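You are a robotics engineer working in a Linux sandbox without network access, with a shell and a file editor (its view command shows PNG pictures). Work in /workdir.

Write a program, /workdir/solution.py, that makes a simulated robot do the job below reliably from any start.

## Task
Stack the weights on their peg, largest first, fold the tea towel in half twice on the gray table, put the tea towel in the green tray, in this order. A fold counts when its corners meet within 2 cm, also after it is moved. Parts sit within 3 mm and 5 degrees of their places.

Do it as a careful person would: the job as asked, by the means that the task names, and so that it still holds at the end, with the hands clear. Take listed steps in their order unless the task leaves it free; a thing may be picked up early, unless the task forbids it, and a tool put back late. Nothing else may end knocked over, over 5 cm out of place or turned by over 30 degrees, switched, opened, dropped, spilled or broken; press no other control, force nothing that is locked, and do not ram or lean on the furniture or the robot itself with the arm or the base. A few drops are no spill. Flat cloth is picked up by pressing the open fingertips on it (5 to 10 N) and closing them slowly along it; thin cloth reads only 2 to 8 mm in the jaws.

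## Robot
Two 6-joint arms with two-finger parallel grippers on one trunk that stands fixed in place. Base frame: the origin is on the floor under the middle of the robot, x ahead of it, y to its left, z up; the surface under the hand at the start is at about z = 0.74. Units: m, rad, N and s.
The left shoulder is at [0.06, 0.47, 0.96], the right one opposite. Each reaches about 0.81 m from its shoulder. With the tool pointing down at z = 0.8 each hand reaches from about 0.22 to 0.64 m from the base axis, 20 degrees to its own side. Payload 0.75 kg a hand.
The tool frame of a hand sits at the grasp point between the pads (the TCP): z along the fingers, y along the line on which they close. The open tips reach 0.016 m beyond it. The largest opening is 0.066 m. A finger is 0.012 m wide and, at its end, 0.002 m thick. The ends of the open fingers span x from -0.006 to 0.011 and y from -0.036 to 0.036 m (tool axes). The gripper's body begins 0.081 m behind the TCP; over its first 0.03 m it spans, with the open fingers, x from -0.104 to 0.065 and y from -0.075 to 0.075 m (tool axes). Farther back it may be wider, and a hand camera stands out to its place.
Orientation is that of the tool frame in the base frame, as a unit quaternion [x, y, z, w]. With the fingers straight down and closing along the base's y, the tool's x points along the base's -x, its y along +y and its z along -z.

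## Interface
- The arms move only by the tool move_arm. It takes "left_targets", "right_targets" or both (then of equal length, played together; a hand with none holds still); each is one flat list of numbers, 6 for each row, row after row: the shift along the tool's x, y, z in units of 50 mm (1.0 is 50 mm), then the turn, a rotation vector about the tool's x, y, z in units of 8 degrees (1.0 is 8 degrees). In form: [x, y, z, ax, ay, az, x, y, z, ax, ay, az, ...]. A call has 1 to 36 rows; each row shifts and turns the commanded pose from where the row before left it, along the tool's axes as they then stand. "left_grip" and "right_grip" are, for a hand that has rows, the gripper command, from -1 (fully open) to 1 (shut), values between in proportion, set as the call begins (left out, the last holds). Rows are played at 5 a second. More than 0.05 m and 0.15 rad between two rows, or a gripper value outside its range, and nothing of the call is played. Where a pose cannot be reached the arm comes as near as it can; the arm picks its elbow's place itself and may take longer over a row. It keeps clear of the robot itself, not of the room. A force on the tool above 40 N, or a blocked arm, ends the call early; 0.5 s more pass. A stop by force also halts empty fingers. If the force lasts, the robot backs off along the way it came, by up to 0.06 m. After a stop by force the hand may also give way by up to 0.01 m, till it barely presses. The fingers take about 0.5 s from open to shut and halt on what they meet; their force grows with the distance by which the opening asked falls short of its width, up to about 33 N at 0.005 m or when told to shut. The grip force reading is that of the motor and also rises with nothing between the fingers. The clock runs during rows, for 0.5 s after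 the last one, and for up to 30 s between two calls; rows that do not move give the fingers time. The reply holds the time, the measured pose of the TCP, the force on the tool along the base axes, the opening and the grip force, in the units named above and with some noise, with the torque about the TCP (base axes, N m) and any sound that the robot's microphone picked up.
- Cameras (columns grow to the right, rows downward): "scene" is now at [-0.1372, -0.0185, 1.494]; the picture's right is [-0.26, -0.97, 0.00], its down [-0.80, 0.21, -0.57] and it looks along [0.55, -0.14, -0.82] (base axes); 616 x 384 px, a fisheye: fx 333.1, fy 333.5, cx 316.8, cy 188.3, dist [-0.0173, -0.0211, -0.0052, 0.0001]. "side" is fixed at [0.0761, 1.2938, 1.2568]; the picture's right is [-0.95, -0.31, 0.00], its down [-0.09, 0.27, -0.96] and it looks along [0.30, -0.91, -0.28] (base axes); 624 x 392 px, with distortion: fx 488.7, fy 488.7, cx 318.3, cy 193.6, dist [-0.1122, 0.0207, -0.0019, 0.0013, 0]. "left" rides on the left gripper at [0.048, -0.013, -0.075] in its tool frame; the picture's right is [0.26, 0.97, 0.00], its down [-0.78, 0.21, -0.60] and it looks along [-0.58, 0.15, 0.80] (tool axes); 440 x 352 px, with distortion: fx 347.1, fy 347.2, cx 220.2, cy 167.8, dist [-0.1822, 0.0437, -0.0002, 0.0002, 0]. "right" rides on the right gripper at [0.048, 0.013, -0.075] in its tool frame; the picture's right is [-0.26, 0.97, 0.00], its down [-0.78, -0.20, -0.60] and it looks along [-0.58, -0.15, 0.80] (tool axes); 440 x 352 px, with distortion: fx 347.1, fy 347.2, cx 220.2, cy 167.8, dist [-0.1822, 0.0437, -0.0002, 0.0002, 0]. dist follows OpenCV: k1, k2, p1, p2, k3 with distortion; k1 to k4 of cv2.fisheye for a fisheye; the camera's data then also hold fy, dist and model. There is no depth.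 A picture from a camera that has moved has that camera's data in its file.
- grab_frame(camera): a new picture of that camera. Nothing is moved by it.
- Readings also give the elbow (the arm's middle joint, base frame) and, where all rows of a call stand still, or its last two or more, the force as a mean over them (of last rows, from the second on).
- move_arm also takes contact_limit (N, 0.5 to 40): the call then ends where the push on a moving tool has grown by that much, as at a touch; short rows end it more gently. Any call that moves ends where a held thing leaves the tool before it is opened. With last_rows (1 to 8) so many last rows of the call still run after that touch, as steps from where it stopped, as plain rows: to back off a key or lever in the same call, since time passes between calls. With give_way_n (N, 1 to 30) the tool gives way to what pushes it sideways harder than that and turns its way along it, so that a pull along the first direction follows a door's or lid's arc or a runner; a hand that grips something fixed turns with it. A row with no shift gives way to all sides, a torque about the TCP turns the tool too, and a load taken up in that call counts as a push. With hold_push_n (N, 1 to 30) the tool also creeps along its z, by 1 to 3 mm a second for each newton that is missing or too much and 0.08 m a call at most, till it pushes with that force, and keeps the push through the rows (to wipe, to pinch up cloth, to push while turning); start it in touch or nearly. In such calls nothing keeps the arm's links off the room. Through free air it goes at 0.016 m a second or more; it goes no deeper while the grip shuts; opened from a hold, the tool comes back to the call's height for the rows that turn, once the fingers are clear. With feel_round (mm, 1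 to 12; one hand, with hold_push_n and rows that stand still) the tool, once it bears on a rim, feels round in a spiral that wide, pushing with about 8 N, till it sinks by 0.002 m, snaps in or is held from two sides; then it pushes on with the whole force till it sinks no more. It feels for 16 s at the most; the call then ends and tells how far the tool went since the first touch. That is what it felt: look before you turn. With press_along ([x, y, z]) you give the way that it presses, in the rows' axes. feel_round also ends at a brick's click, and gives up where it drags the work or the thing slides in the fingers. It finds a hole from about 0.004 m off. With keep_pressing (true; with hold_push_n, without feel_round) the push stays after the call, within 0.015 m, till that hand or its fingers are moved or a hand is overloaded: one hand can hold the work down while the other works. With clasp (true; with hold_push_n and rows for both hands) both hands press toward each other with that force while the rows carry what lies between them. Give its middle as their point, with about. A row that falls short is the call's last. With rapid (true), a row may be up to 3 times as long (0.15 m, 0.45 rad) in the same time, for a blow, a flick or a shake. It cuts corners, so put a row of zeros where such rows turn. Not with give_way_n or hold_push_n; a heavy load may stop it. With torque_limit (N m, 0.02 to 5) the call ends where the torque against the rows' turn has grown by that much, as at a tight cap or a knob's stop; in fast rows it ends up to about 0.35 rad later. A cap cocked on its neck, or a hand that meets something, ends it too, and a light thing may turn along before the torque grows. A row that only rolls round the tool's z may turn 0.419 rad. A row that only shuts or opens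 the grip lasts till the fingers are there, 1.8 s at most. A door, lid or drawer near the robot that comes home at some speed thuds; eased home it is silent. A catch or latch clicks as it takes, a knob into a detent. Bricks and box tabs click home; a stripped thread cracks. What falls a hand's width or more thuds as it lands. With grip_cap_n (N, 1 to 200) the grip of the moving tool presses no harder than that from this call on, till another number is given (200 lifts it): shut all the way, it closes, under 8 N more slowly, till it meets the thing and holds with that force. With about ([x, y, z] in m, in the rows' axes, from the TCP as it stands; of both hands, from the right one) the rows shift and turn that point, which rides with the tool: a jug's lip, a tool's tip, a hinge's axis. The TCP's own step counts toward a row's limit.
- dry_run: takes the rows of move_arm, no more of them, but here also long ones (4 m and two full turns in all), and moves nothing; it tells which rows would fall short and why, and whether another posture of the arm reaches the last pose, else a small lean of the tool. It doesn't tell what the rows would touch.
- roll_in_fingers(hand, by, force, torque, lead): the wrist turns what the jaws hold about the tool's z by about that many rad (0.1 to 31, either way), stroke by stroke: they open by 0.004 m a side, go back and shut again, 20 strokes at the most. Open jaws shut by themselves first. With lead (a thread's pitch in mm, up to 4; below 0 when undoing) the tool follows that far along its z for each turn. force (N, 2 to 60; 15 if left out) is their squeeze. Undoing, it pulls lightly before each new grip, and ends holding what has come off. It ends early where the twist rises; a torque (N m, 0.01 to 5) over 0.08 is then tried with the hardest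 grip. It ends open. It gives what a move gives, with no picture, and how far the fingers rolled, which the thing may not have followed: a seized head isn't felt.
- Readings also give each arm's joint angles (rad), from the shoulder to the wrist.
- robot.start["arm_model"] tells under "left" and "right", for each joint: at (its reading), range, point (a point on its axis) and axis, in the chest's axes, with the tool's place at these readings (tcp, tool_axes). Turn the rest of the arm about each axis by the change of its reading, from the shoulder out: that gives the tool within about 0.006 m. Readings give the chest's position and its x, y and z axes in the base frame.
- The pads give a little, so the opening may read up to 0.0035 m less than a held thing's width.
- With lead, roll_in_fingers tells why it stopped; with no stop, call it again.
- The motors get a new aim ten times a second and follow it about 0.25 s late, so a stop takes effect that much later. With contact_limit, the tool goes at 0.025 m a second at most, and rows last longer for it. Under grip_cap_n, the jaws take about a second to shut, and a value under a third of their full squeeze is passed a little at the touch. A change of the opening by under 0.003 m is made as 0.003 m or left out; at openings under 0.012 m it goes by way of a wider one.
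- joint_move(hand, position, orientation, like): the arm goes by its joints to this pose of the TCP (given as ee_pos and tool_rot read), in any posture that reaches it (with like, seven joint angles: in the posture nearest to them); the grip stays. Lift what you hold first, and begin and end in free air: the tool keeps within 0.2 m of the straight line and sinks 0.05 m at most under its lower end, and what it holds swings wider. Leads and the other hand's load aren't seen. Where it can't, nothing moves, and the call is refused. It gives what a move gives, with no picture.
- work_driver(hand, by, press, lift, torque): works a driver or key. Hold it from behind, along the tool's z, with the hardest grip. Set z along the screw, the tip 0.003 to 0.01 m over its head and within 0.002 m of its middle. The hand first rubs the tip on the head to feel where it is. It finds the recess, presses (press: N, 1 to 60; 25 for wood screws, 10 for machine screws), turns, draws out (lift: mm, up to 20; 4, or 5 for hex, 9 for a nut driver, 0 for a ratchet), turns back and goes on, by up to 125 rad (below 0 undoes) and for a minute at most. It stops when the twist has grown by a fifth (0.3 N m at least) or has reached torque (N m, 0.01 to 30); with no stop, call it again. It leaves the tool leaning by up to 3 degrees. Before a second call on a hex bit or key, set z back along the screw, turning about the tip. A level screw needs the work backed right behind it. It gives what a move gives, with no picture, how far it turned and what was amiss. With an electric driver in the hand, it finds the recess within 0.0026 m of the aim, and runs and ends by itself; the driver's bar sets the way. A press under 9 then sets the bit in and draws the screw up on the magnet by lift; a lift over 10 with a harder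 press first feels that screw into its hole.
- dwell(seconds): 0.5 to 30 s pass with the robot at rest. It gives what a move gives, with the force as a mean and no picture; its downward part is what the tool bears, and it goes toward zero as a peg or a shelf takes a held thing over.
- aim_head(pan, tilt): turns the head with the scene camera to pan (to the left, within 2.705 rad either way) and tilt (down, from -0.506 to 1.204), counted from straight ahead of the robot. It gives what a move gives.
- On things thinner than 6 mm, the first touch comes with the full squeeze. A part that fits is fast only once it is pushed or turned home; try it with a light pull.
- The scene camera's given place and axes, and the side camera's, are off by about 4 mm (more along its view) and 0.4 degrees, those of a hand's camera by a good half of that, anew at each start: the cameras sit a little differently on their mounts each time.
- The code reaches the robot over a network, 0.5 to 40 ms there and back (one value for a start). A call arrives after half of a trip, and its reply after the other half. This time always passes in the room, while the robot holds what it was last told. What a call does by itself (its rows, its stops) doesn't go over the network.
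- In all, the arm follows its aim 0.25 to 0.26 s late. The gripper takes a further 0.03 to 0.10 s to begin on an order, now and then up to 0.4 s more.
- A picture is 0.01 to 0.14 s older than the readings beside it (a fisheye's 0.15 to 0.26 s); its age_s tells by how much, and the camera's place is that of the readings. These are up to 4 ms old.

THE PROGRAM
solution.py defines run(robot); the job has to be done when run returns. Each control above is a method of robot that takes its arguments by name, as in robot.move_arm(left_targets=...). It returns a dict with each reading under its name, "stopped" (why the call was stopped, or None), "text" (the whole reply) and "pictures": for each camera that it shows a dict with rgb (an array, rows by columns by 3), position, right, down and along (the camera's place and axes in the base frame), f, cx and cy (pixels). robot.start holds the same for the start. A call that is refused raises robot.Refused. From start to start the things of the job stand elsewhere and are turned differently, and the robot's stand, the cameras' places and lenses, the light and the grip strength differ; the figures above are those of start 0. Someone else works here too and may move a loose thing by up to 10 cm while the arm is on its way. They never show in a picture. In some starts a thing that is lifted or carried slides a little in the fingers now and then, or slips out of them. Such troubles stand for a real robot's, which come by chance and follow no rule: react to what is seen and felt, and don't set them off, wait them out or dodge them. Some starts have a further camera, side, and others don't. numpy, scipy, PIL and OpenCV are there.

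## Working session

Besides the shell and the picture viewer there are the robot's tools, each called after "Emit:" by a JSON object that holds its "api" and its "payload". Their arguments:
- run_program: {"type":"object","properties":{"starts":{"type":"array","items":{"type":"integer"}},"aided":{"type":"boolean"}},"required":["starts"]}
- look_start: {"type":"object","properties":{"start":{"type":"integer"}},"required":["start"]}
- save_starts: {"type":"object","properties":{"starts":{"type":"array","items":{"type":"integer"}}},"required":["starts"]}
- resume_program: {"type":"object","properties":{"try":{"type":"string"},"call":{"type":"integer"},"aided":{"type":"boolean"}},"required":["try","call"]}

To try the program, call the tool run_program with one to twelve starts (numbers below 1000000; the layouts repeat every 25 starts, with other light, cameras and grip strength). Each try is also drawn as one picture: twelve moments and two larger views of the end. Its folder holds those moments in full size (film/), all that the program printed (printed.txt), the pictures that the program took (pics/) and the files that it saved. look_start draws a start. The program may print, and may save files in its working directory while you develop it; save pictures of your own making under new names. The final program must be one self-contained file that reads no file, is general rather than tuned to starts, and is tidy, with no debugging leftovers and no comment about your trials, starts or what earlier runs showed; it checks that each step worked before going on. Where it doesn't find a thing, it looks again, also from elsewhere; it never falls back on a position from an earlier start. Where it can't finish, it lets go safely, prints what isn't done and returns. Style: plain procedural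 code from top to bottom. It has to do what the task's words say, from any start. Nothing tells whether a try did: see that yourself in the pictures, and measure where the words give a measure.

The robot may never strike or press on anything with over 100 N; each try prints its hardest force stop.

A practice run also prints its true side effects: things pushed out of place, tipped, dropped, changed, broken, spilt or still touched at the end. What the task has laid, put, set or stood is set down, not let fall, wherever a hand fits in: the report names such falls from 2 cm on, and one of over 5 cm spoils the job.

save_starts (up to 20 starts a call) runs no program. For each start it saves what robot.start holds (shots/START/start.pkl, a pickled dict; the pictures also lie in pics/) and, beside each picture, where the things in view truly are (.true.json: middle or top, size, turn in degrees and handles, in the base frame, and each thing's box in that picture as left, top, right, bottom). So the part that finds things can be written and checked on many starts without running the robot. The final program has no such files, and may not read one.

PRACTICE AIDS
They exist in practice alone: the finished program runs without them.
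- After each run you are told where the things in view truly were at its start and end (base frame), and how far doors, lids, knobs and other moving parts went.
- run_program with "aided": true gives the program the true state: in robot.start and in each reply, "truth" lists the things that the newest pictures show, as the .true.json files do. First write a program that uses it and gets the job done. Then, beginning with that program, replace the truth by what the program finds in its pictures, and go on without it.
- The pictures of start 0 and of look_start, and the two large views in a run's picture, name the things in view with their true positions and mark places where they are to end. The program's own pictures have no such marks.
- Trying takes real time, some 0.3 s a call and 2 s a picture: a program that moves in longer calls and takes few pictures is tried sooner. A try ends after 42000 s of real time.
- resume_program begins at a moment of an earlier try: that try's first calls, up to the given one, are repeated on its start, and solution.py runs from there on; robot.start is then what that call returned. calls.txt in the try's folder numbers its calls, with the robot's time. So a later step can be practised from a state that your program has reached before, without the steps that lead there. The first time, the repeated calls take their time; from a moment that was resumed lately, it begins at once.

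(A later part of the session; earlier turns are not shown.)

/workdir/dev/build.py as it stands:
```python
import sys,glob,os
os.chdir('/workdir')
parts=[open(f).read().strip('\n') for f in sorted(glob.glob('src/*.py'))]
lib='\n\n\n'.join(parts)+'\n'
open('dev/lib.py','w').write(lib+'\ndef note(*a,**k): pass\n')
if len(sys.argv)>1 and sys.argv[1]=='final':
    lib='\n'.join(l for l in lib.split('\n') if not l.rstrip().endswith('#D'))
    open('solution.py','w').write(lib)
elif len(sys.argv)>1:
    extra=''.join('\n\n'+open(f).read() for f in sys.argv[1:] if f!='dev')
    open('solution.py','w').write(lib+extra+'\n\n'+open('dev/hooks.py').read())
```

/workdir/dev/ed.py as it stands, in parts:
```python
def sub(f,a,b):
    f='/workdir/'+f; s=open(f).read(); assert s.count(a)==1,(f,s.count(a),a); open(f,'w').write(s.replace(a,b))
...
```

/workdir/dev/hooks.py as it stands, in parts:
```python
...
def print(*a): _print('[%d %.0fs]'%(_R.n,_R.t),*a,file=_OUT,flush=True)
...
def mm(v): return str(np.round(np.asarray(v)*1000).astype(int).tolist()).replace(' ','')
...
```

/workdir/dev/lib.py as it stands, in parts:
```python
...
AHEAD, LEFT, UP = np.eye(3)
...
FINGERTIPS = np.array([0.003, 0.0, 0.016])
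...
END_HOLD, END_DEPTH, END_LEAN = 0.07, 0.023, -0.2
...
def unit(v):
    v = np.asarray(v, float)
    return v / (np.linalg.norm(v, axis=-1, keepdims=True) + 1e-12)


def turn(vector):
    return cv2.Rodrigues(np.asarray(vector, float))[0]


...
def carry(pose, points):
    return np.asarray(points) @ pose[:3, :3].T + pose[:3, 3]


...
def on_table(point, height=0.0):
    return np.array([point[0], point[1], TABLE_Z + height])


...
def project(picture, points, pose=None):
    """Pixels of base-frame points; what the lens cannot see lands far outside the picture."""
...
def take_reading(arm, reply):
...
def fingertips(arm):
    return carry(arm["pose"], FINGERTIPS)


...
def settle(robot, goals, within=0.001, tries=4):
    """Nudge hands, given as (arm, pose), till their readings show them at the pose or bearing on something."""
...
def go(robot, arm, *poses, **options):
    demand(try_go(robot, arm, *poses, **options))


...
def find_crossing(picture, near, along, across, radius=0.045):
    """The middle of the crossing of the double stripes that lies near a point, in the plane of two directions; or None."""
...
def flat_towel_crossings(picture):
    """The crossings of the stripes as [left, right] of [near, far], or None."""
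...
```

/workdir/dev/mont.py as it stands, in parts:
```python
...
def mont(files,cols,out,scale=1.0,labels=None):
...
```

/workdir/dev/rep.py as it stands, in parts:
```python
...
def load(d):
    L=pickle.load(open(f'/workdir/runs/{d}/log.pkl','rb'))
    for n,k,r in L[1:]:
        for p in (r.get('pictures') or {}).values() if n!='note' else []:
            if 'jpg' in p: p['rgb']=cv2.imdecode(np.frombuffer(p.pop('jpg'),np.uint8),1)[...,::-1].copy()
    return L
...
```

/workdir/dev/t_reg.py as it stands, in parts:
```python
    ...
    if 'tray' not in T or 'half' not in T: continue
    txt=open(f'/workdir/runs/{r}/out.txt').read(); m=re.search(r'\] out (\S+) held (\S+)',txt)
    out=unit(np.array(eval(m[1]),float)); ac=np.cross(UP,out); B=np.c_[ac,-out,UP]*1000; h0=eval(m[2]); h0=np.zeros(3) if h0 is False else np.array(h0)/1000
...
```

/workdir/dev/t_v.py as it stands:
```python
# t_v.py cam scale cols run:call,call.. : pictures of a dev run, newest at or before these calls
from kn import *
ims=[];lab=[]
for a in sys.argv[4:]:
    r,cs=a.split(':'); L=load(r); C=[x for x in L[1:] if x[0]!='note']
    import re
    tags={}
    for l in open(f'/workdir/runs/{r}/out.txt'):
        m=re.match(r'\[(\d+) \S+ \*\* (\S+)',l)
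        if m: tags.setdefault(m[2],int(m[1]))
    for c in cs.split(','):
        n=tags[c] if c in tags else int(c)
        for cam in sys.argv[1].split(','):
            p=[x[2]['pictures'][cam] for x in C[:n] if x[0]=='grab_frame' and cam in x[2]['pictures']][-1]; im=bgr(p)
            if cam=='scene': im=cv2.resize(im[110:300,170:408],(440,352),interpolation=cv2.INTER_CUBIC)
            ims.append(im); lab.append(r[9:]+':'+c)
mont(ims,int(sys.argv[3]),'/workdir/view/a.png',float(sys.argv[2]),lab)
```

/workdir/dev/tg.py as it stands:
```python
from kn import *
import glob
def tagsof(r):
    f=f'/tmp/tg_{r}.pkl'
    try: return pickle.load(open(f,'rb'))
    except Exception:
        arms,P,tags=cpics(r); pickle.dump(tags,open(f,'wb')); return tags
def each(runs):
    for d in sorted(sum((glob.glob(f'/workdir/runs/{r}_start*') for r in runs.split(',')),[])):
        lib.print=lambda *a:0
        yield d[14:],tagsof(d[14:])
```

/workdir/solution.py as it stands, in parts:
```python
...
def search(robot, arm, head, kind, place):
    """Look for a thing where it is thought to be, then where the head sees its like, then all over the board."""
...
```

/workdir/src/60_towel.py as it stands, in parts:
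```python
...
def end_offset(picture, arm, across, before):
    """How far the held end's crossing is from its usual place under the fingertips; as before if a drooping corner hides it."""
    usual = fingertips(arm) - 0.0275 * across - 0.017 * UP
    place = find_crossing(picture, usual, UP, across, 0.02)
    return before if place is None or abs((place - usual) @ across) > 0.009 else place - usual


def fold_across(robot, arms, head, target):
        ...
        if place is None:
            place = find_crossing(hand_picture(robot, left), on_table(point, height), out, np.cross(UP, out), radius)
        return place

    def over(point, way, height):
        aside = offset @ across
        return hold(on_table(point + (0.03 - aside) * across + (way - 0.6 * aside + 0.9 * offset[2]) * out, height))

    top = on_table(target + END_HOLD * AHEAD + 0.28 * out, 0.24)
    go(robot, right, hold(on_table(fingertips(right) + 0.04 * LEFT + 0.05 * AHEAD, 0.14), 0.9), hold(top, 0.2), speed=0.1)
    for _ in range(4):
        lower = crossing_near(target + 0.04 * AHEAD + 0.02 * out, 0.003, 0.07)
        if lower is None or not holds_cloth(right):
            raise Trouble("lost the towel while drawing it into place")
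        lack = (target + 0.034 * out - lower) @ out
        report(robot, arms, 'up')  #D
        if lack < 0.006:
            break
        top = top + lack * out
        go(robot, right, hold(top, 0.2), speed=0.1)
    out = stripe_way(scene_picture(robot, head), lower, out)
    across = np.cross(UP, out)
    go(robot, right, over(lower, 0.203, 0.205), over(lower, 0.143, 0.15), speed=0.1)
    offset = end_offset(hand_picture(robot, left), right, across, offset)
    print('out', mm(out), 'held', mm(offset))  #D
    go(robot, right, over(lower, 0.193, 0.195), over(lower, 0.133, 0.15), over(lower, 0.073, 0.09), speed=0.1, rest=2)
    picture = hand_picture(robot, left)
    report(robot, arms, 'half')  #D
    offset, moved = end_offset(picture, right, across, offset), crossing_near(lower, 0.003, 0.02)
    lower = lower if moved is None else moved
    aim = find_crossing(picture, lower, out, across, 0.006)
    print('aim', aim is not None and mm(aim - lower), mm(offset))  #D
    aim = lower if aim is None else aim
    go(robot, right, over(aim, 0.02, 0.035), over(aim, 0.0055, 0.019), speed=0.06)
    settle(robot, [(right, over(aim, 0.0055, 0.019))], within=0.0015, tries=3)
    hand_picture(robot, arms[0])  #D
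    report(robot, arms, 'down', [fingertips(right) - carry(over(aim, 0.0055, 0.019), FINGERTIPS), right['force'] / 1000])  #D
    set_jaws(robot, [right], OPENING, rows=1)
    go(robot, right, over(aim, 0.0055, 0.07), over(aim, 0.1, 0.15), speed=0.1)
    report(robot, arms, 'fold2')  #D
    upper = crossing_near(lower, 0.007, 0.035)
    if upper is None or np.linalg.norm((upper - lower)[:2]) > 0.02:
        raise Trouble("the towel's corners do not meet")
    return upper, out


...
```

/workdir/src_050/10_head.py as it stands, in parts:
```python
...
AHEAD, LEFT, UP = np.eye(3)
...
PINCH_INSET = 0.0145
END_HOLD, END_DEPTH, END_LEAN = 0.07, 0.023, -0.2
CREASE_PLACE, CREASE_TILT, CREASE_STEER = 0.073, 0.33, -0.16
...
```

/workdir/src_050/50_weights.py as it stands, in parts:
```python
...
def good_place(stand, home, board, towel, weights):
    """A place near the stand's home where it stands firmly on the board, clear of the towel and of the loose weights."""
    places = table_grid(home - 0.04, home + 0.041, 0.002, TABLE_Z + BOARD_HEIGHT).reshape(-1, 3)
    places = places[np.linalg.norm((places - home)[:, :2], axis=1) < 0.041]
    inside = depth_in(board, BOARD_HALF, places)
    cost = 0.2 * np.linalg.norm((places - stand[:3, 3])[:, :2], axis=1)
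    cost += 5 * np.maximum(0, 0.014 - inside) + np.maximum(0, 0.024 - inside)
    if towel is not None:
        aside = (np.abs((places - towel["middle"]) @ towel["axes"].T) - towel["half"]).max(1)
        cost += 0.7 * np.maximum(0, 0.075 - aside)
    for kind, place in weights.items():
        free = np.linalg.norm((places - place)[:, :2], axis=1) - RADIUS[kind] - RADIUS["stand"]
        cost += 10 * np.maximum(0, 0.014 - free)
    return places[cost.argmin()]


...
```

View /workdir/view/a.png

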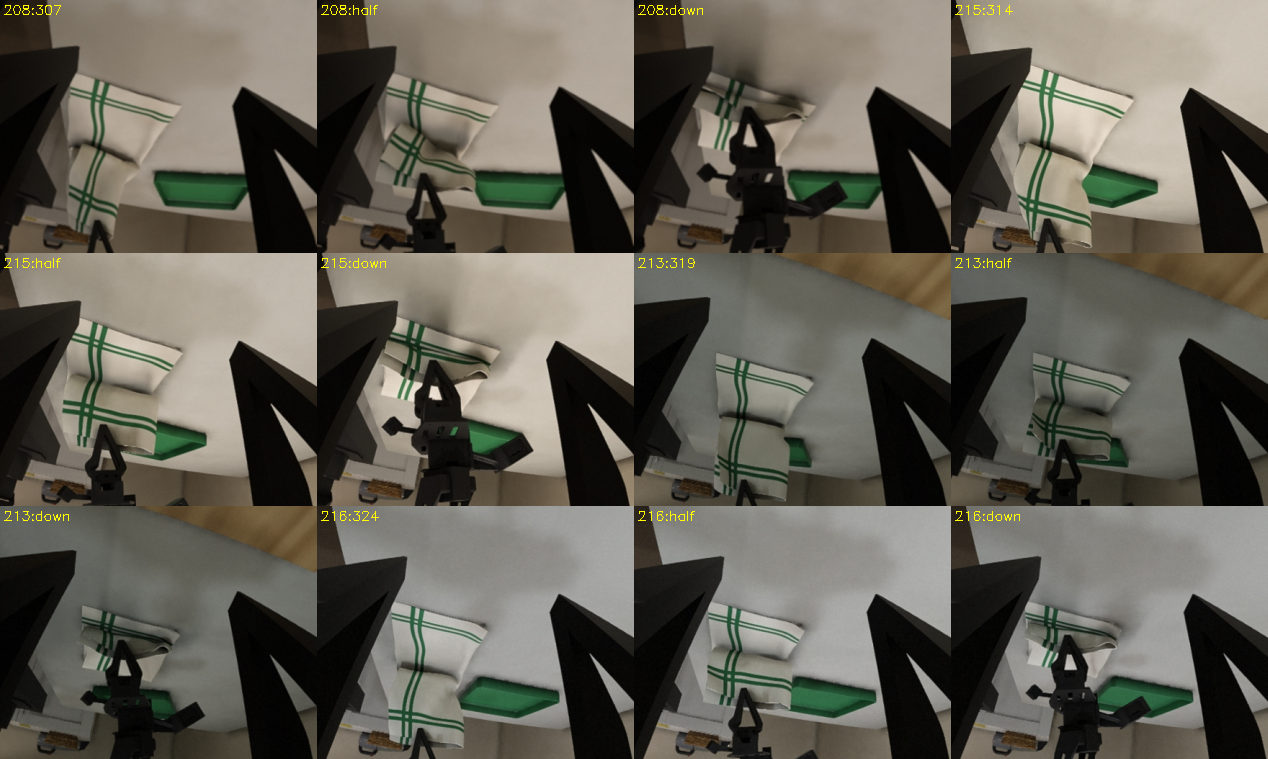

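```bash
cd /workdir/dev && cat > t_gd.py <<'EOF'
# where the right end's corners are in the right hand's frame
from tg import *
for r,T in each(sys.argv[1]):
    o=[r.replace('_start',':')]
    for t in ('r-shut','up','down'):
        if t not in T: continue
        a=T[t]['arms'][1]; L=carry(np.linalg.inv(a['pose']),T[t]['C'][[1,2]])-FINGERTIPS
        o.append(t+mm(L)+str(np.round(np.linalg.norm(L,axis=1)*1000).astype(int).tolist()).replace(' ',''))
    l=[x for x in open(f'/workdir/runs/{r}/out.txt') if '] aim' in x]
    print(*o,l and l[-1].split()[-1])
EOF
python3 t_gd.py 051; grep -c "## at" ../runs/051_start*/out.txt | cut -c18- | tr '\n' ' '; python3 t_v.py right,scene 0.72 4 051_start208:up,half 051_start215:up,half 051_start213:up,half
```

```text
051:157 r-shut[[68,20,-19],[73,16,-29]][74,80] up[[56,-28,-14],[55,-44,-21]][65,74] down[[63,25,-15],[72,22,-25]][69,79] [3,0,3]
051:205 r-shut[[72,11,-13],[76,7,-26]][74,81] up[[61,-34,-7],[62,-44,-17]][70,78] down[[65,31,-1],[70,34,-12]][72,79] [-2,0,-2]
051:208 r-shut[[71,8,-4],[78,3,-16]][72,80] up[[41,-41,5],[34,-59,-2]][58,68] down[[60,29,8],[74,17,-12]][67,77] [5,0,-14]
051:211 r-shut[[74,15,-13],[78,10,-25]][77,82] up[[34,-48,-3],[28,-60,-14]][59,67] down[[67,30,-11],[72,26,-23]][74,80] [-4,0,3]
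051:212 r-shut[[62,6,-17],[71,-10,-20]][65,74] up[[46,-34,-11],[47,-48,-17]][59,69] down[[53,24,-6],[62,27,-13]][59,69] [4,0,0]
051:213 r-shut[[68,3,-14],[75,-3,-24]][69,78] up[[46,-38,-9],[46,-54,-18]][61,73] down[[59,25,-5],[69,25,-15]][65,74] [3,0,2]
051:214 r-shut[[66,17,-13],[74,9,-21]][69,78] up[[52,-27,-11],[50,-44,-18]][60,69] down[[62,25,-9],[74,22,-19]][68,79] [1,0,0]
051:215 r-shut[[70,5,-14],[77,-1,-27]][72,81] up[[37,-44,-7],[33,-60,-14]][58,70] down[[64,30,-9],[71,26,-23]][72,79] [-1,0,0]
051:216 r-shut[[73,13,-14],[78,9,-25]][76,82] up[[50,-41,-6],[49,-53,-15]][65,74] down[[67,24,-4],[72,26,-16]][71,78] [-3,0,-1]
051:217 r-shut[[72,13,-14],[79,8,-25]][75,83] up[[36,-43,-9],[33,-58,-17]][57,69] down[[50,39,-9],[61,39,-17]][64,74] [-3,0,-1]
051:218 r-shut[[68,2,-16],[74,-5,-26]][70,79] up[[33,-46,-6],[27,-57,-14]][57,65] down[[58,33,-8],[63,35,-21]][67,75] [1,0,3]
051:219 r-shut[[66,16,-13],[72,11,-23]][69,77] up[[63,-17,-9],[59,-36,-18]][66,71] down[[63,27,-6],[68,27,-18]][69,76] [4,0,-1]
157/out.txt:5 205/out.txt:5 208/out.txt:5 211/out.txt:7 212/out.txt:5 213/out.txt:6 214/out.txt:5 215/out.txt:5 216/out.txt:6 217/out.txt:8 218/out.txt:6 219/out.txt:5 
```

View /workdir/view/a.png

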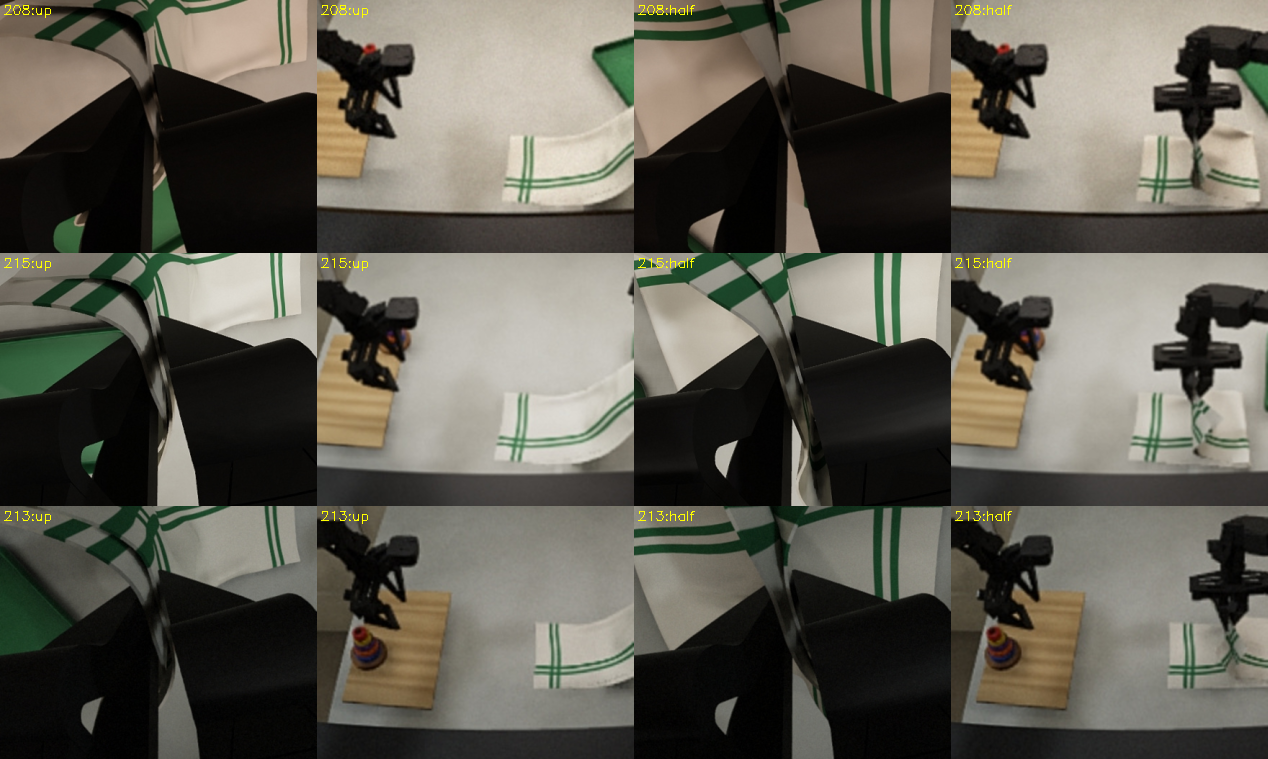

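```bash
cd /workdir/dev; cat > t_aim.py <<'EOF'
import re,glob,sys,json
import numpy as np
np.set_printoptions(suppress=True,linewidth=200,precision=2)
R=[]
for f in sorted(sum((glob.glob(f'/workdir/runs/{r}_start*/out.txt') for r in sys.argv[1].split(',')),[])):
    s=open(f).read(); src=open(f.replace('out.txt','solution.py')).read()
    a=re.search(r'\] aim (\S+) (\S+)',s); e=re.search(r'\*\* fold2 pairs (\S+) e (\S+)',s); o=re.search(r'\] out (\S+) held (\S+)',s); t=re.search(r'\*\* tray pairs (\S+) e (\S+) spread (\d+)',s); d=re.search(r'\*\* down .* (\S+)$',s,re.M)
    if not(a and e and t) or a[1]=='False': print(f[14:-8],'skip',a and a[1]); continue
    aim,off,E,out,off1,ET=map(lambda x:np.array(json.loads(x),float),(a[1],a[2],e[2],o[1],o[2],t[2])); out/=1000; ac=np.cross([0,0,1],out)
    P=np.array(json.loads(e[1])); miss=np.array(json.loads(d[1]))[0]
    way=re.findall(r'over\(aim, ([-\d.]+), 0.01\d\)',src)
    R.append((f[14:-8],way,aim@out,aim@ac,off[2],off@ac,off1[2],off1@ac,miss@out,out[0]*10,-E@out,-E@ac,P[1]@out))
    print(R[-1][0],way[:1],np.array(R[-1][2:]),t[3])
import pickle; pickle.dump(R,open('/tmp/aim.pkl','wb'))
EOF
python3 t_aim.py 048,049,051; diff <(sed -n '/^def fold_across/,/^def fold_towel/p' ../runs/048_start157/solution.py) <(sed -n '/^def fold_across/,/^def fold_towel/p' ../runs/049_start157/solution.py)
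```

```text
048_start150 ['0.005'] [ 1.93 -1.13  3.   -2.    3.   -2.   -1.06  0.65 -5.53  7.38  7.31] 11
048_start152 ['0.005'] [-2.1  -0.76  2.   -5.08  0.   -5.08  0.99  1.15 -1.41  5.2   5.54] 16
048_start153 ['0.005'] [ 1.   -0.07  2.    1.    0.    1.    0.    0.65 -1.67  5.12  5.45] 13
048_start154 ['0.005'] [ 2.07  0.85  2.    1.    0.    1.    0.92  0.75 -2.39  8.2   6.06] 14
048_start155 ['0.005'] [-0.24 -2.99 -3.    1.99 -4.    1.99 -0.08  0.8  -3.51  6.3  10.37] 18
048_start156 ['0.005'] [-0.92  1.07  2.    2.99  0.    3.99 -0.07  0.75 -3.76  3.29  2.37] 14
048_start157 skip None
048_start160 ['0.005'] [-0.91  1.08 -1.   10.05 -2.   16.02 -0.09  0.85 -2.67 -7.8   6.4 ] 19
048_start162 ['0.005'] [ 1.19  1.9   3.    4.97  1.    4.97 -0.99  0.95 -2.51  5.26  6.54] 16
048_start183 ['0.005'] [ 2.   -0.09  0.   -3.   -1.   -4.    0.04  0.45 -2.55 10.12  8.04] 16
048_start184 ['0.005'] [ 1.   -0.06 -9.    8.98 -6.    3.99 -1.    0.55 -2.33 -5.88 10.26] 19
048_start190 ['0.005'] [ 0.99 -1.    1.    0.    0.   -1.   -1.    0.05  2.04  6.99  5.01] 14
049_start157 ['0.007'] [ 0.09  1.    4.    1.    3.    2.99  0.    0.9  -1.81  2.17  4.43] 15
049_start163 skip None
049_start164 ['0.007'] [-1.    0.07  2.    2.    2.    2.    0.    0.7   1.14  1.93  5.48] 14
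049_start166 ['0.007'] [ 4.99 -0.4   6.    2.99  5.    2.99 -0.92  0.8   6.06  0.52  1.64] 14
049_start167 ['0.007'] [-2.07 -0.86 -3.   -1.   -3.   -2.    1.93  0.7  -4.64  5.34  8.4 ] 16
049_start168 ['0.007'] [ 0.    0.    2.    0.    2.   -1.   -0.94  0.6   1.42  6.93  5.35] 13
049_start170 ['0.007'] [ 1.88 -1.2   3.   -0.99  3.   -2.98  0.78  1.05  2.3   2.77  3.04] 13
049_start171 ['0.007'] [ 0.96 -1.03  0.    4.   -1.    4.   -1.    0.35  1.1   2.96  8.24] 16
049_start172 ['0.007'] [ 0.9  -1.09  1.    0.    1.    0.   -0.99  0.95  5.45  4.5   7.44] 17
049_start182 ['0.007'] [ 0.98 -1.02  2.    1.   -1.    2.   -0.98  0.2   3.08  3.94  4.06] 15
049_start185 ['0.007'] [-1.07 -0.93  0.   -2.99 -1.   -2.99 -1.14  0.7   0.14  2.    3.2 ] 18
049_start199 ['0.007'] [ 1.93 -1.14  1.    3.99 -1.    3.99  1.    0.7   0.21  2.99  6.41] 14
051_start157 ['0.0055'] [ 1.06  0.93  3.    2.99  1.    4.99  0.    0.65 -1.74  4.12  2.39] 11
051_start205 ['0.0055'] [ 1.59 -4.18 -2.   -1.99 -3.   -1.99  0.    1.    0.6   5.97  9.26] 17
051_start208 ['0.0055'] [  0.     0.   -14.     5.   -13.     1.     0.     0.35  -6.27  -7.78   6.31] 19
051_start211 ['0.0055'] [ 3.   -1.01  3.   -4.    1.   -3.    0.    0.05  4.    0.98  4.01] 15
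051_start212 ['0.0055'] [ 0.08  1.    0.    3.99 -2.    3.99 -1.    0.8  -0.68  4.07  8.54] 15
051_start213 ['0.0055'] [ 5.08  0.49  2.    2.98 -1.    2.98 -0.9   1.    7.46  4.27  9.26] 17
051_start214 ['0.0055'] [-0.07 -1.    0.    1.   -1.    2.   -0.07  0.7   1.07  0.93  5.48] 18
051_start215 ['0.0055'] [ 0.03  1.    0.   -1.    0.   -1.    0.03  0.25 -2.92  3.08  5.12] 15
051_start216 ['0.0055'] [ 1.99 -0.23 -1.   -2.98  0.   -2.98  0.    1.15  5.54  4.39 10.04] 17
051_start217 ['0.0055'] [-0.07 -1.   -1.   -2.99 -1.   -2.99  0.    0.65  2.99 -0.2   2.71] 16
051_start218 ['0.0055'] [ 2.07  0.84  3.    1.    2.   -1.   -0.92  0.8   0.24  2.99  5.38] 13
051_start219 ['0.0055'] [ 0.92 -1.08 -1.    3.99 -2.    3.99 -1.    0.8   0.24  2.99  8.38] 16
16c16
<         return hold(on_table(point + (0.0315 - aside) * across + (way - 0.6 * aside + 0.9 * offset[2]) * out, height))
---
>         return hold(on_table(point + (0.03 - aside) * across + (way - 0.6 * aside + 0.9 * offset[2]) * out, height))
33c33
<     offset = end_offset(hand_picture(robot, left), right, across, offset, 0.02)
---
>     offset = end_offset(hand_picture(robot, left), right, across, offset)
38c38
<     offset, moved = end_offset(picture, right, across, offset, 0.007), crossing_near(lower, 0.003, 0.02)
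---
>     offset, moved = end_offset(picture, right, across, offset), crossing_near(lower, 0.003, 0.02)
43,44c43,44
<     go(robot, right, over(aim, 0.019, 0.035), over(aim, 0.005, 0.019), speed=0.06)
<     settle(robot, [(right, over(aim, 0.005, 0.019))], within=0.0015, tries=3)
---
>     go(robot, right, over(aim, 0.021, 0.035), over(aim, 0.007, 0.019), speed=0.06)
>     settle(robot, [(right, over(aim, 0.007, 0.019))], within=0.0015, tries=3)
46c46
<     report(robot, arms, 'down', [fingertips(right) - carry(over(aim, 0.005, 0.019), FINGERTIPS), right['force'] / 1000])  #D
---
>     report(robot, arms, 'down', [fingertips(right) - carry(over(aim, 0.007, 0.019), FINGERTIPS), right['force'] / 1000])  #D
48c48
<     go(robot, right, over(aim, 0.005, 0.07), over(aim, 0.1, 0.15), speed=0.1)
---
>     go(robot, right, over(aim, 0.007, 0.07), over(aim, 0.1, 0.15), speed=0.1)
```

```bash
cd /workdir/dev && cat > t_aim2.py <<'EOF'
import pickle,numpy as np,itertools
np.set_printoptions(suppress=True,linewidth=200,precision=2)
R=pickle.load(open('/tmp/aim.pkl','rb')); N=[r[0] for r in R]; way=np.array([float(r[1][0])*1000 for r in R]); A=np.array([r[2:] for r in R])
ao,aa,z,x,z1,x1,miss,outx,eo,ea,skew=A.T
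# what the result would have been with no corrections at all
raw=eo-(way-5.5)-ao+0.6*x-0.9*z-miss
print('sd as run',(eo-(way-5.5)).std().round(2),'raw',raw.std().round(2))
F=dict(ao=ao,aa=aa,z=z,x=x,z1=z1,x1=x1,outx=outx)
ok=np.array([n not in('048_start160','048_start184') for n in N])
for keep,lab in((ok,'with 208'),(ok&(z>-10),'without')):
  print(lab); res=[]
  for k in range(0,4):
    for c in itertools.combinations(F,k):
        X=np.c_[tuple([np.ones(len(raw))]+[F[f] for f in c])][keep]; y=raw[keep]; b=np.linalg.lstsq(X,y,rcond=None)[0]; H=np.diag(X@np.linalg.pinv(X))
        res.append((np.sqrt(np.mean(((y-X@b)/(1-H))**2)),c,b))
  for r in sorted(res,key=lambda r:r[0])[:5]+[r for r in res if len(r[1])<2]: print('  %.2f'%r[0],r[1],r[2])
rawx=ea-np.where([n<'049' for n in N],1.5,0)-aa+x
print('across: sd as run',(rawx+aa-x)[ok].std().round(2),(rawx+aa-x)[ok].mean().round(2)); res=[]
for k in range(0,4):
    for c in itertools.combinations(F,k):
        keep=ok&(z>-10); X=np.c_[tuple([np.ones(len(raw))]+[F[f] for f in c])][keep]; y=rawx[keep]; b=np.linalg.lstsq(X,y,rcond=None)[0]; H=np.diag(X@np.linalg.pinv(X))
        res.append((np.sqrt(np.mean(((y-X@b)/(1-H))**2)),c,b))
for r in sorted(res,key=lambda r:r[0])[:5]: print('  %.2f'%r[0],r[1],r[2])
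EOF
python3 t_aim2.py
```

```text
sd as run 3.09 raw 4.44
with 208
  2.95 ('z', 'x1') [-0.86 -0.78  0.42]
  2.95 ('aa', 'z', 'x1') [-1.05 -0.36 -0.75  0.47]
  3.00 ('x', 'z1') [-1.67  0.36 -0.75]
  3.00 ('aa', 'z', 'x') [-1.24 -0.43 -0.65  0.51]
  3.03 ('z', 'x') [-0.98 -0.69  0.44]
  3.95 () [-1.19]
  4.08 ('ao',) [-1.01 -0.19]
  3.97 ('aa',) [-1.38 -0.48]
  3.10 ('z',) [-0.68 -0.74]
  3.79 ('x',) [-1.53  0.54]
  3.09 ('z1',) [-1.47 -0.82]
  3.93 ('x1',) [-1.35  0.33]
  4.08 ('outx',) [-0.6  -0.85]
without
  2.99 ('z', 'x') [-0.72 -0.9   0.5 ]
  3.00 ('z', 'x1') [-0.67 -0.92  0.44]
  3.03 ('ao', 'z', 'x1') [-0.88  0.39 -1.06  0.43]
  3.04 ('ao', 'z', 'x') [-0.89  0.34 -1.02  0.47]
  3.05 ('z', 'x', 'x1') [-0.71 -0.91  0.37  0.12]
  3.50 () [-1.53]
  3.64 ('ao',) [-1.46 -0.07]
  3.49 ('aa',) [-1.77 -0.58]
  3.23 ('z',) [-0.62 -0.78]
  3.45 ('x',) [-1.71  0.38]
  3.20 ('z1',) [-1.47 -0.81]
  3.48 ('x1',) [-1.68  0.31]
  3.61 ('outx',) [-1.96  0.62]
across: sd as run 2.77 3.32
  2.13 ('aa', 'x', 'x1') [ 3.69 -1.02  1.67 -0.71]
  2.14 ('aa', 'x', 'z1') [ 3.81 -0.87  0.89 -0.27]
  2.14 ('aa', 'x') [ 3.69 -1.07  0.92]
  2.14 ('aa', 'z', 'x') [ 4.09 -0.85 -0.27  0.92]
  2.22 ('aa', 'x', 'outx') [ 3.65 -1.07  0.92  0.06]
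```

```bash
cd /workdir/dev && diff <(grep -v "^ *print\|#D" ../runs/048_start157/solution.py) <(grep -v "^ *print\|#D" ../runs/049_start157/solution.py) | cut -c1-170 | head -40; sed -i 's/F=dict(ao=ao/r48=np.array([n<"049" for n in N])*1.0\nF=dict(ao=ao/; s/\[np.ones(len(raw))\]+/[np.ones(len(raw)),r48]+/' t_aim2.py; python3 t_aim2.py | grep -v "^  [34]\.[3-9]"
```

```text
36c36
< LEAN_ALLOWANCE = 0.006
---
> LEAN_ALLOWANCE = 0.005
44c44
< PINCH_INSET = 0.016
---
> PINCH_INSET = 0.0145
1355c1355
<         for arm, ends, side, inset, lean in zip(arms, crossings, (1, -1), (PINCH_INSET - 0.003, PINCH_INSET), (0.2, 0.5)):
---
>         for arm, ends, side, inset, lean in zip(arms, crossings, (1, -1), (PINCH_INSET - 0.0015, PINCH_INSET), (0.2, 0.5)):
1432,1433c1432,1433
< def end_offset(picture, arm, across, before, radius):
<     """How far the crossing on the held end of the strip is from its usual place under the fingertips."""
---
> def end_offset(picture, arm, across, before):
>     """How far the held end's crossing is from its usual place under the fingertips; as before if a drooping corner hides it."""
1435,1436c1435,1436
<     place = find_crossing(picture, usual + before, UP, across, radius)
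<     return before if place is None else place - usual
---
>     place = find_crossing(picture, usual, UP, across, 0.02)
>     return before if place is None or abs((place - usual) @ across) > 0.009 else place - usual
1454c1454
<         return hold(on_table(point + (0.0315 - aside) * across + (way - 0.6 * aside + 0.9 * offset[2]) * out, height))
---
>         return hold(on_table(point + (0.03 - aside) * across + (way - 0.6 * aside + 0.9 * offset[2]) * out, height))
1470c1470
<     offset = end_offset(hand_picture(robot, left), right, across, offset, 0.02)
---
>     offset = end_offset(hand_picture(robot, left), right, across, offset)
1473c1473
<     offset, moved = end_offset(picture, right, across, offset, 0.007), crossing_near(lower, 0.003, 0.02)
---
>     offset, moved = end_offset(picture, right, across, offset), crossing_near(lower, 0.003, 0.02)
1477,1478c1477,1478
<     go(robot, right, over(aim, 0.019, 0.035), over(aim, 0.005, 0.019), speed=0.06)
<     settle(robot, [(right, over(aim, 0.005, 0.019))], within=0.0015, tries=3)
---
sd as run 3.09 raw 4.44
with 208
  2.80 ('x', 'z1') [-0.87 -2.74  0.32 -0.74]
  2.82 ('z1', 'x1') [-0.82 -2.75 -0.79  0.27]
  2.83 ('z', 'x1') [-0.23 -2.29 -0.74  0.38]
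  2.84 ('aa', 'x', 'z1') [-1.05 -2.65 -0.32  0.38 -0.7 ]
  2.86 ('aa', 'z', 'x1') [-0.39 -2.22 -0.27 -0.71  0.42]
  2.98 ('z',) [ 0.   -2.53 -0.7 ]
  2.88 ('z1',) [-0.65 -2.9  -0.8 ]
without
  2.85 ('z', 'x') [-0.07 -2.34 -0.86  0.47]
  2.85 ('x', 'z1') [-0.82 -2.8   0.34 -0.85]
  2.88 ('z', 'x1') [-0.04 -2.29 -0.88  0.41]
  2.91 ('z1', 'x1') [-0.79 -2.79 -0.84  0.27]
  2.93 ('z', 'x', 'z1') [-0.31 -2.5  -0.58  0.43 -0.31]
  3.12 ('z',) [ 0.08 -2.54 -0.75]
  2.99 ('z1',) [-0.62 -2.93 -0.85]
across: sd as run 2.77 3.32
  2.01 ('aa', 'z', 'x') [ 3.52  1.8  -0.93 -0.27  0.95]
  2.02 ('aa', 'x', 'x1') [ 3.15  1.68 -1.11  1.62 -0.64]
  2.03 ('aa', 'x') [ 3.12  1.78 -1.15  0.95]
  2.04 ('aa', 'x', 'z1') [ 3.25  1.68 -0.99  0.92 -0.22]
  2.08 ('ao', 'z', 'x') [ 3.99  1.83  0.53 -0.72  0.81]
```

```bash
cd /workdir/dev && cat > t_sd.py <<'EOF'
# can the head camera tell the depth of the standing end?
from tg import *
import re,json
ims=[];lab=[]
for r,T in each(sys.argv[1]):
    s=open(f'/workdir/runs/{r}/out.txt').read(); pl=[float(x) for x in re.search(r'\] plan (.*)',s)[1].split()]
    a=re.search(r'\] aim (\S+) (\S+)',s); o=re.search(r'\] out (\S+) held (\S+)',s)
    if not a: continue
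    corner=on_table([max(pl[1],.265),pl[3]])
    hinge=unit(corner-on_table(fingertips(T['fold1']['arms'][0]))); upward,inward,_=turn(hinge*1.5).T; normal=np.cross(inward,upward); foot=corner+.006*UP
    B=np.c_[inward,upward,normal]; out=[r[9:],'z',json.loads(o[2])[2],json.loads(a[2])[2]]
    X=flat_towel_crossings(T['flat']['scene']); g=(X.mean((0,1))-T['flat']['C'].mean(0))*[1,1,0]; out+=['g',mm(g[:2])]
    out+=['f1',mm((T['fold1']['C'][1]+g-corner)[:2])]
    for t in('r-open','r-shut'):
        out+=[t,mm((T[t]['C'][1]+g-foot)@B)]
        p=T[t]['scene']; c=find_crossing(p,foot+.043*inward+.04*upward,inward,upward,.03); out+=[c is not None and mm(((c-foot)@B)[:2])]
    print(*out)
    p=T['r-open']['scene']; u=project(p,foot+.043*inward+.04*upward).astype(int); ims.append(cv2.resize(bgr(p)[u[1]-45:u[1]+25,u[0]-45:u[0]+45],None,fx=3.5,fy=3.5,interpolation=cv2.INTER_CUBIC)); lab.append(r[9:])
mont(ims,4,'/workdir/view/a.png',1,lab)
EOF
python3 t_sd.py 051
```

```text
157 z 1 3 g [2,-1] f1 [-6,9] r-open [-10,8,-21] [39,31] r-shut [-11,6,-16] False
205 z -3 -2 g [7,-2] f1 [-3,3] r-open [-3,3,2] [39,47] r-shut [-3,3,-1] [40,38]
208 z -13 -14 g [-1,-3] f1 [-2,8] r-open [2,0,-1] False r-shut [2,0,-1] False
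211 z 1 3 g [-2,-2] f1 [-1,6] r-open [-8,2,-13] [37,34] r-shut [-7,-1,-13] [38,32]
212 z -2 0 g [-2,-2] f1 [0,7] r-open [-8,12,-9] [42,26] r-shut [-8,11,-4] [39,41]
213 z -1 2 g [0,-1] f1 [3,1] r-open [-5,8,1] [39,44] r-shut [-6,6,2] [38,45]
214 z -1 0 g [0,-4] f1 [-7,12] r-open [-6,9,-17] [39,37] r-shut [-7,6,-13] [37,39]
215 z 0 0 g [1,-2] f1 [-1,4] r-open [-7,6,-1] [36,40] r-shut [-6,3,-1] [38,35]
216 z 0 -1 g [3,1] f1 [-7,8] r-open [-3,4,-8] [40,40] r-shut [-3,3,-9] [41,30]
217 z -1 -1 g [-1,-2] f1 [-3,9] r-open [-8,3,-11] [38,33] r-shut [-7,1,-10] [38,32]
218 z 2 3 g [-3,-3] f1 [1,0] r-open [-11,7,-2] [35,40] r-shut [-10,5,-1] [35,41]
219 z -2 -1 g [4,-3] f1 [-3,9] r-open [-5,7,-8] [41,37] r-shut [-4,7,-6] [40,43]
```

View /workdir/view/a.png

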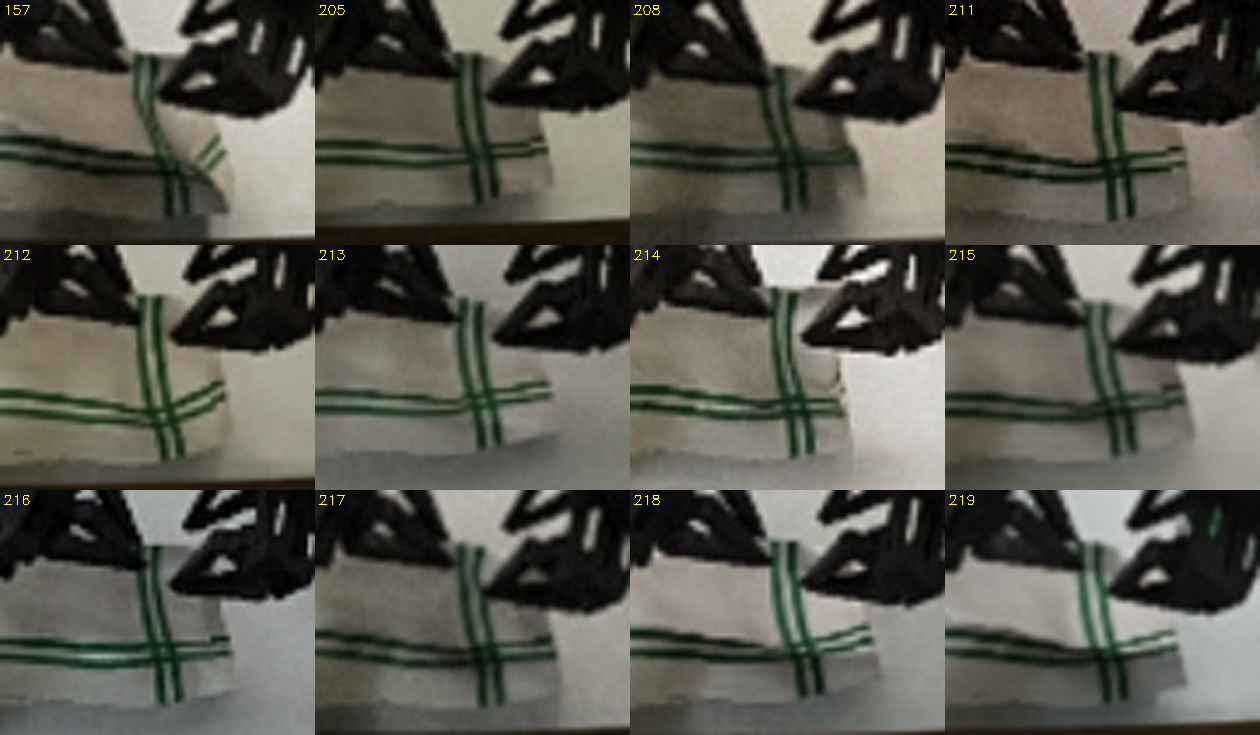

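```bash
cd /workdir/dev && cat > t_sd2.py <<'EOF'
from tg import *
import re,json
for r,T in each(sys.argv[1]):
    s=open(f'/workdir/runs/{r}/out.txt').read(); pl=[float(x) for x in re.search(r'\] plan (.*)',s)[1].split()]
    a=re.search(r'\] aim (\S+) (\S+)',s)
    corner=on_table([max(pl[1],.265),pl[3]])
    hinge=unit(corner-on_table(fingertips(T['fold1']['arms'][0]))); upward,inward,_=turn(hinge*1.5).T; normal=np.cross(inward,upward); foot=corner+.006*UP
    B=np.c_[inward,upward,normal]; out=[r[9:],'z',a and json.loads(a[2])[2],mm(corner[:2])]
    L=[x for x in load(r)[1:] if x[0]!='note']; n=T['fold1']['call']; A=T['fold1']['arms']
    out+=['Rf1',mm(fingertips(A[1])-corner-[.138,.0145,.013])]
    take_reading(A[1],L[n][2]); out+=['Rst',mm((fingertips(A[1])-foot)@B-[.0145,.145,0])]
    l,rr=T['r-open']['arms']; out+=['L',mm((fingertips(l)-foot)@B-[.042,.133,0]),'R',mm((fingertips(T['r-shut']['arms'][1])-foot)@B-[END_DEPTH,END_HOLD,.004]),'top',T['r-open']['T']['top_z'],'eL',np.degrees(l['errors'][:6]).round(1),'eR',np.degrees(rr['errors'][:6]).round(1)]
    print(*out)
EOF
python3 t_sd2.py 051
```

```text
157 z 3 [265,-130] Rf1 [0,2,-1] Rst [1,-1,3] L [-1,0,2] R [-1,-2,-2] top 0.888 eL [-0.6  0.8 -1.   1.4  1.1  1.3] eR [-1.6 -0.7  0.   5.1 -0.8 -3.2]
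205 z -2 [310,-210] Rf1 [1,3,1] Rst [0,-3,0] L [0,-1,0] R [1,0,0] top 0.89 eL [ 0.4 -0.3  0.5 -0.7 -3.2 -1.2] eR [-0.3 -0.3  0.4  1.1 -3.2 -0.9]
208 z -14 [265,-170] Rf1 [0,3,1] Rst [0,-1,-1] L [0,-2,0] R [-1,0,2] top 0.888 eL [ 1.  -0.6  0.9 -1.5 -2.6  0.7] eR [ 0.3  0.3 -0.3 -1.2  0.6  1.4]
211 z 3 [265,-178] Rf1 [0,4,4] Rst [-1,-4,0] L [0,0,0] R [0,-1,0] top 0.888 eL [ 0.6  1.3 -1.6 -2.2  2.4  0.4] eR [ 0.6 -0.2  0.4 -1.1 -1.  -0.3]
212 z 0 [310,-210] Rf1 [-1,4,2] Rst [0,0,-1] L [-1,0,2] R [0,0,-1] top 0.894 eL [-0.9 -0.4  0.4  2.7 -0.3 -2.8] eR [-1.3 -0.1 -0.   2.9  1.7  2.3]
213 z 2 [310,-219] Rf1 [1,3,4] Rst [-1,-3,1] L [2,-1,2] R [0,0,1] top 0.89 eL [-0.2 -0.2 -0.4  0.9  0.2 -0.6] eR [-1.3  0.2 -0.7  3.1  1.6  3.5]
214 z 0 [300,-210] Rf1 [-1,2,1] Rst [0,-1,1] L [2,-2,1] R [0,-1,0] top 0.889 eL [-0.6  0.4 -0.5  1.8  0.6 -1. ] eR [ 0.8 -0.7  0.9 -2.1 -1.8  1.2]
215 z 0 [265,-170] Rf1 [1,3,2] Rst [-1,-3,2] L [0,-1,2] R [1,0,-2] top 0.89 eL [-0.8 -0.2 -0.   2.2 -0.3 -2.9] eR [ 0.3  0.3 -0.9 -1.7  1.3  1.5]
216 z -1 [310,-210] Rf1 [-1,4,2] Rst [0,-1,1] L [0,-1,1] R [1,1,-3] top 0.892 eL [ 0.8 -0.2  0.5 -2.8 -2.   1. ] eR [-0.5 -0.3  0.1  1.6 -1.2  2. ]
217 z -1 [265,-170] Rf1 [0,5,1] Rst [-2,-5,0] L [2,-2,2] R [0,-1,-1] top 0.885 eL [ 0.2 -0.4  0.6 -0.8 -0.9 -0.8] eR [-0.7 -0.5  0.4  1.8 -0.3 -0.8]
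218 z 3 [265,-170] Rf1 [-1,4,2] Rst [-1,-3,2] L [0,-1,3] R [1,0,-1] top 0.891 eL [-0.3 -0.2  0.1  1.1  0.3 -5. ] eR [ 1.   0.4 -0.3 -3.4  0.9  0.1]
219 z -1 [265,-170] Rf1 [-1,4,4] Rst [0,-2,0] L [-1,-2,0] R [1,-1,2] top 0.889 eL [-0.1  0.4 -0.7  0.3 -0.1  0.6] eR [ 0.2 -0.6  0.9 -0.5 -3.   1. ]
```

```bash
cd /workdir && cp -r src src_051 && cat > /tmp/e.py <<'EOF'
import sys; sys.path.insert(0,'/workdir/dev')
from ed import *
sub('src/10_head.py',"END_HOLD, END_DEPTH, END_LEAN = 0.07, 0.023, -0.2","END_HOLD, END_DEPTH, END_LEAN = 0.07, 0.029, -0.2")
f='src/60_towel.py'
sub(f,"0.0275 * across - 0.017 * UP","0.0275 * across - 0.011 * UP")
sub(f,"(way - 0.6 * aside + 0.9 * offset[2])","(way - 0.45 * aside + 0.8 * offset[2])")
sub(f,"END_HOLD * AHEAD + 0.28 * out","END_HOLD * AHEAD + 0.274 * out")
sub(f,"over(lower, 0.203, 0.205), over(lower, 0.143, 0.15)","over(lower, 0.206, 0.2), over(lower, 0.148, 0.15)")
sub(f,"over(lower, 0.193, 0.195), over(lower, 0.133, 0.15), over(lower, 0.073, 0.09)","over(lower, 0.196, 0.19), over(lower, 0.138, 0.15), over(lower, 0.078, 0.09)")
sub(f,"""    aim = find_crossing(picture, lower, out, across, 0.006)
    print('aim', aim is not None and mm(aim - lower), mm(offset))  #D
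    aim = lower if aim is None else aim
    go(robot, right, over(aim, 0.02, 0.035), over(aim, 0.0055, 0.019), speed=0.06)
    settle(robot, [(right, over(aim, 0.0055, 0.019))], within=0.0015, tries=3)
""","""    seen = find_crossing(picture, lower, out, across, 0.006)
    print('aim', seen is not None and mm(seen - lower), mm(offset))  #D
    aim = lower if seen is None else lower + ((seen - lower) @ across) * across
    go(robot, right, over(aim, 0.025, 0.035), over(aim, 0.01, 0.019), speed=0.06)
    settle(robot, [(right, over(aim, 0.01, 0.019))], within=0.0015, tries=3)
""")
sub(f,"carry(over(aim, 0.0055, 0.019), FINGERTIPS)","carry(over(aim, 0.01, 0.019), FINGERTIPS)")
sub(f,"over(aim, 0.0055, 0.07), over(aim, 0.1, 0.15)","over(aim, 0.01, 0.07), over(aim, 0.1, 0.15)")
f='src/50_weights.py'
sub(f,'''    """A place near the stand's home where it stands firmly on the board, clear of the towel and of the loose weights."""
''','''    """A place near the stand's home where it stands firmly on the board, clear of the towel and of the loose weights.

    A stand that is too far off the board for that stays where it is."""
''')
sub(f,"    return places[cost.argmin()]\n","    return places[cost.argmin()] if inside[cost.argmin()] > 0.002 else stand[:3, 3]\n")
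EOF
python3 /tmp/e.py; python3 dev/build.py && (cd dev && timeout 500 python3 t_fk2.py 051_start208 | tail -3); python3 dev/build.py dev
```

```text
   t-down 100 160
   tray 103 166
the towel does not lie within the tray
```

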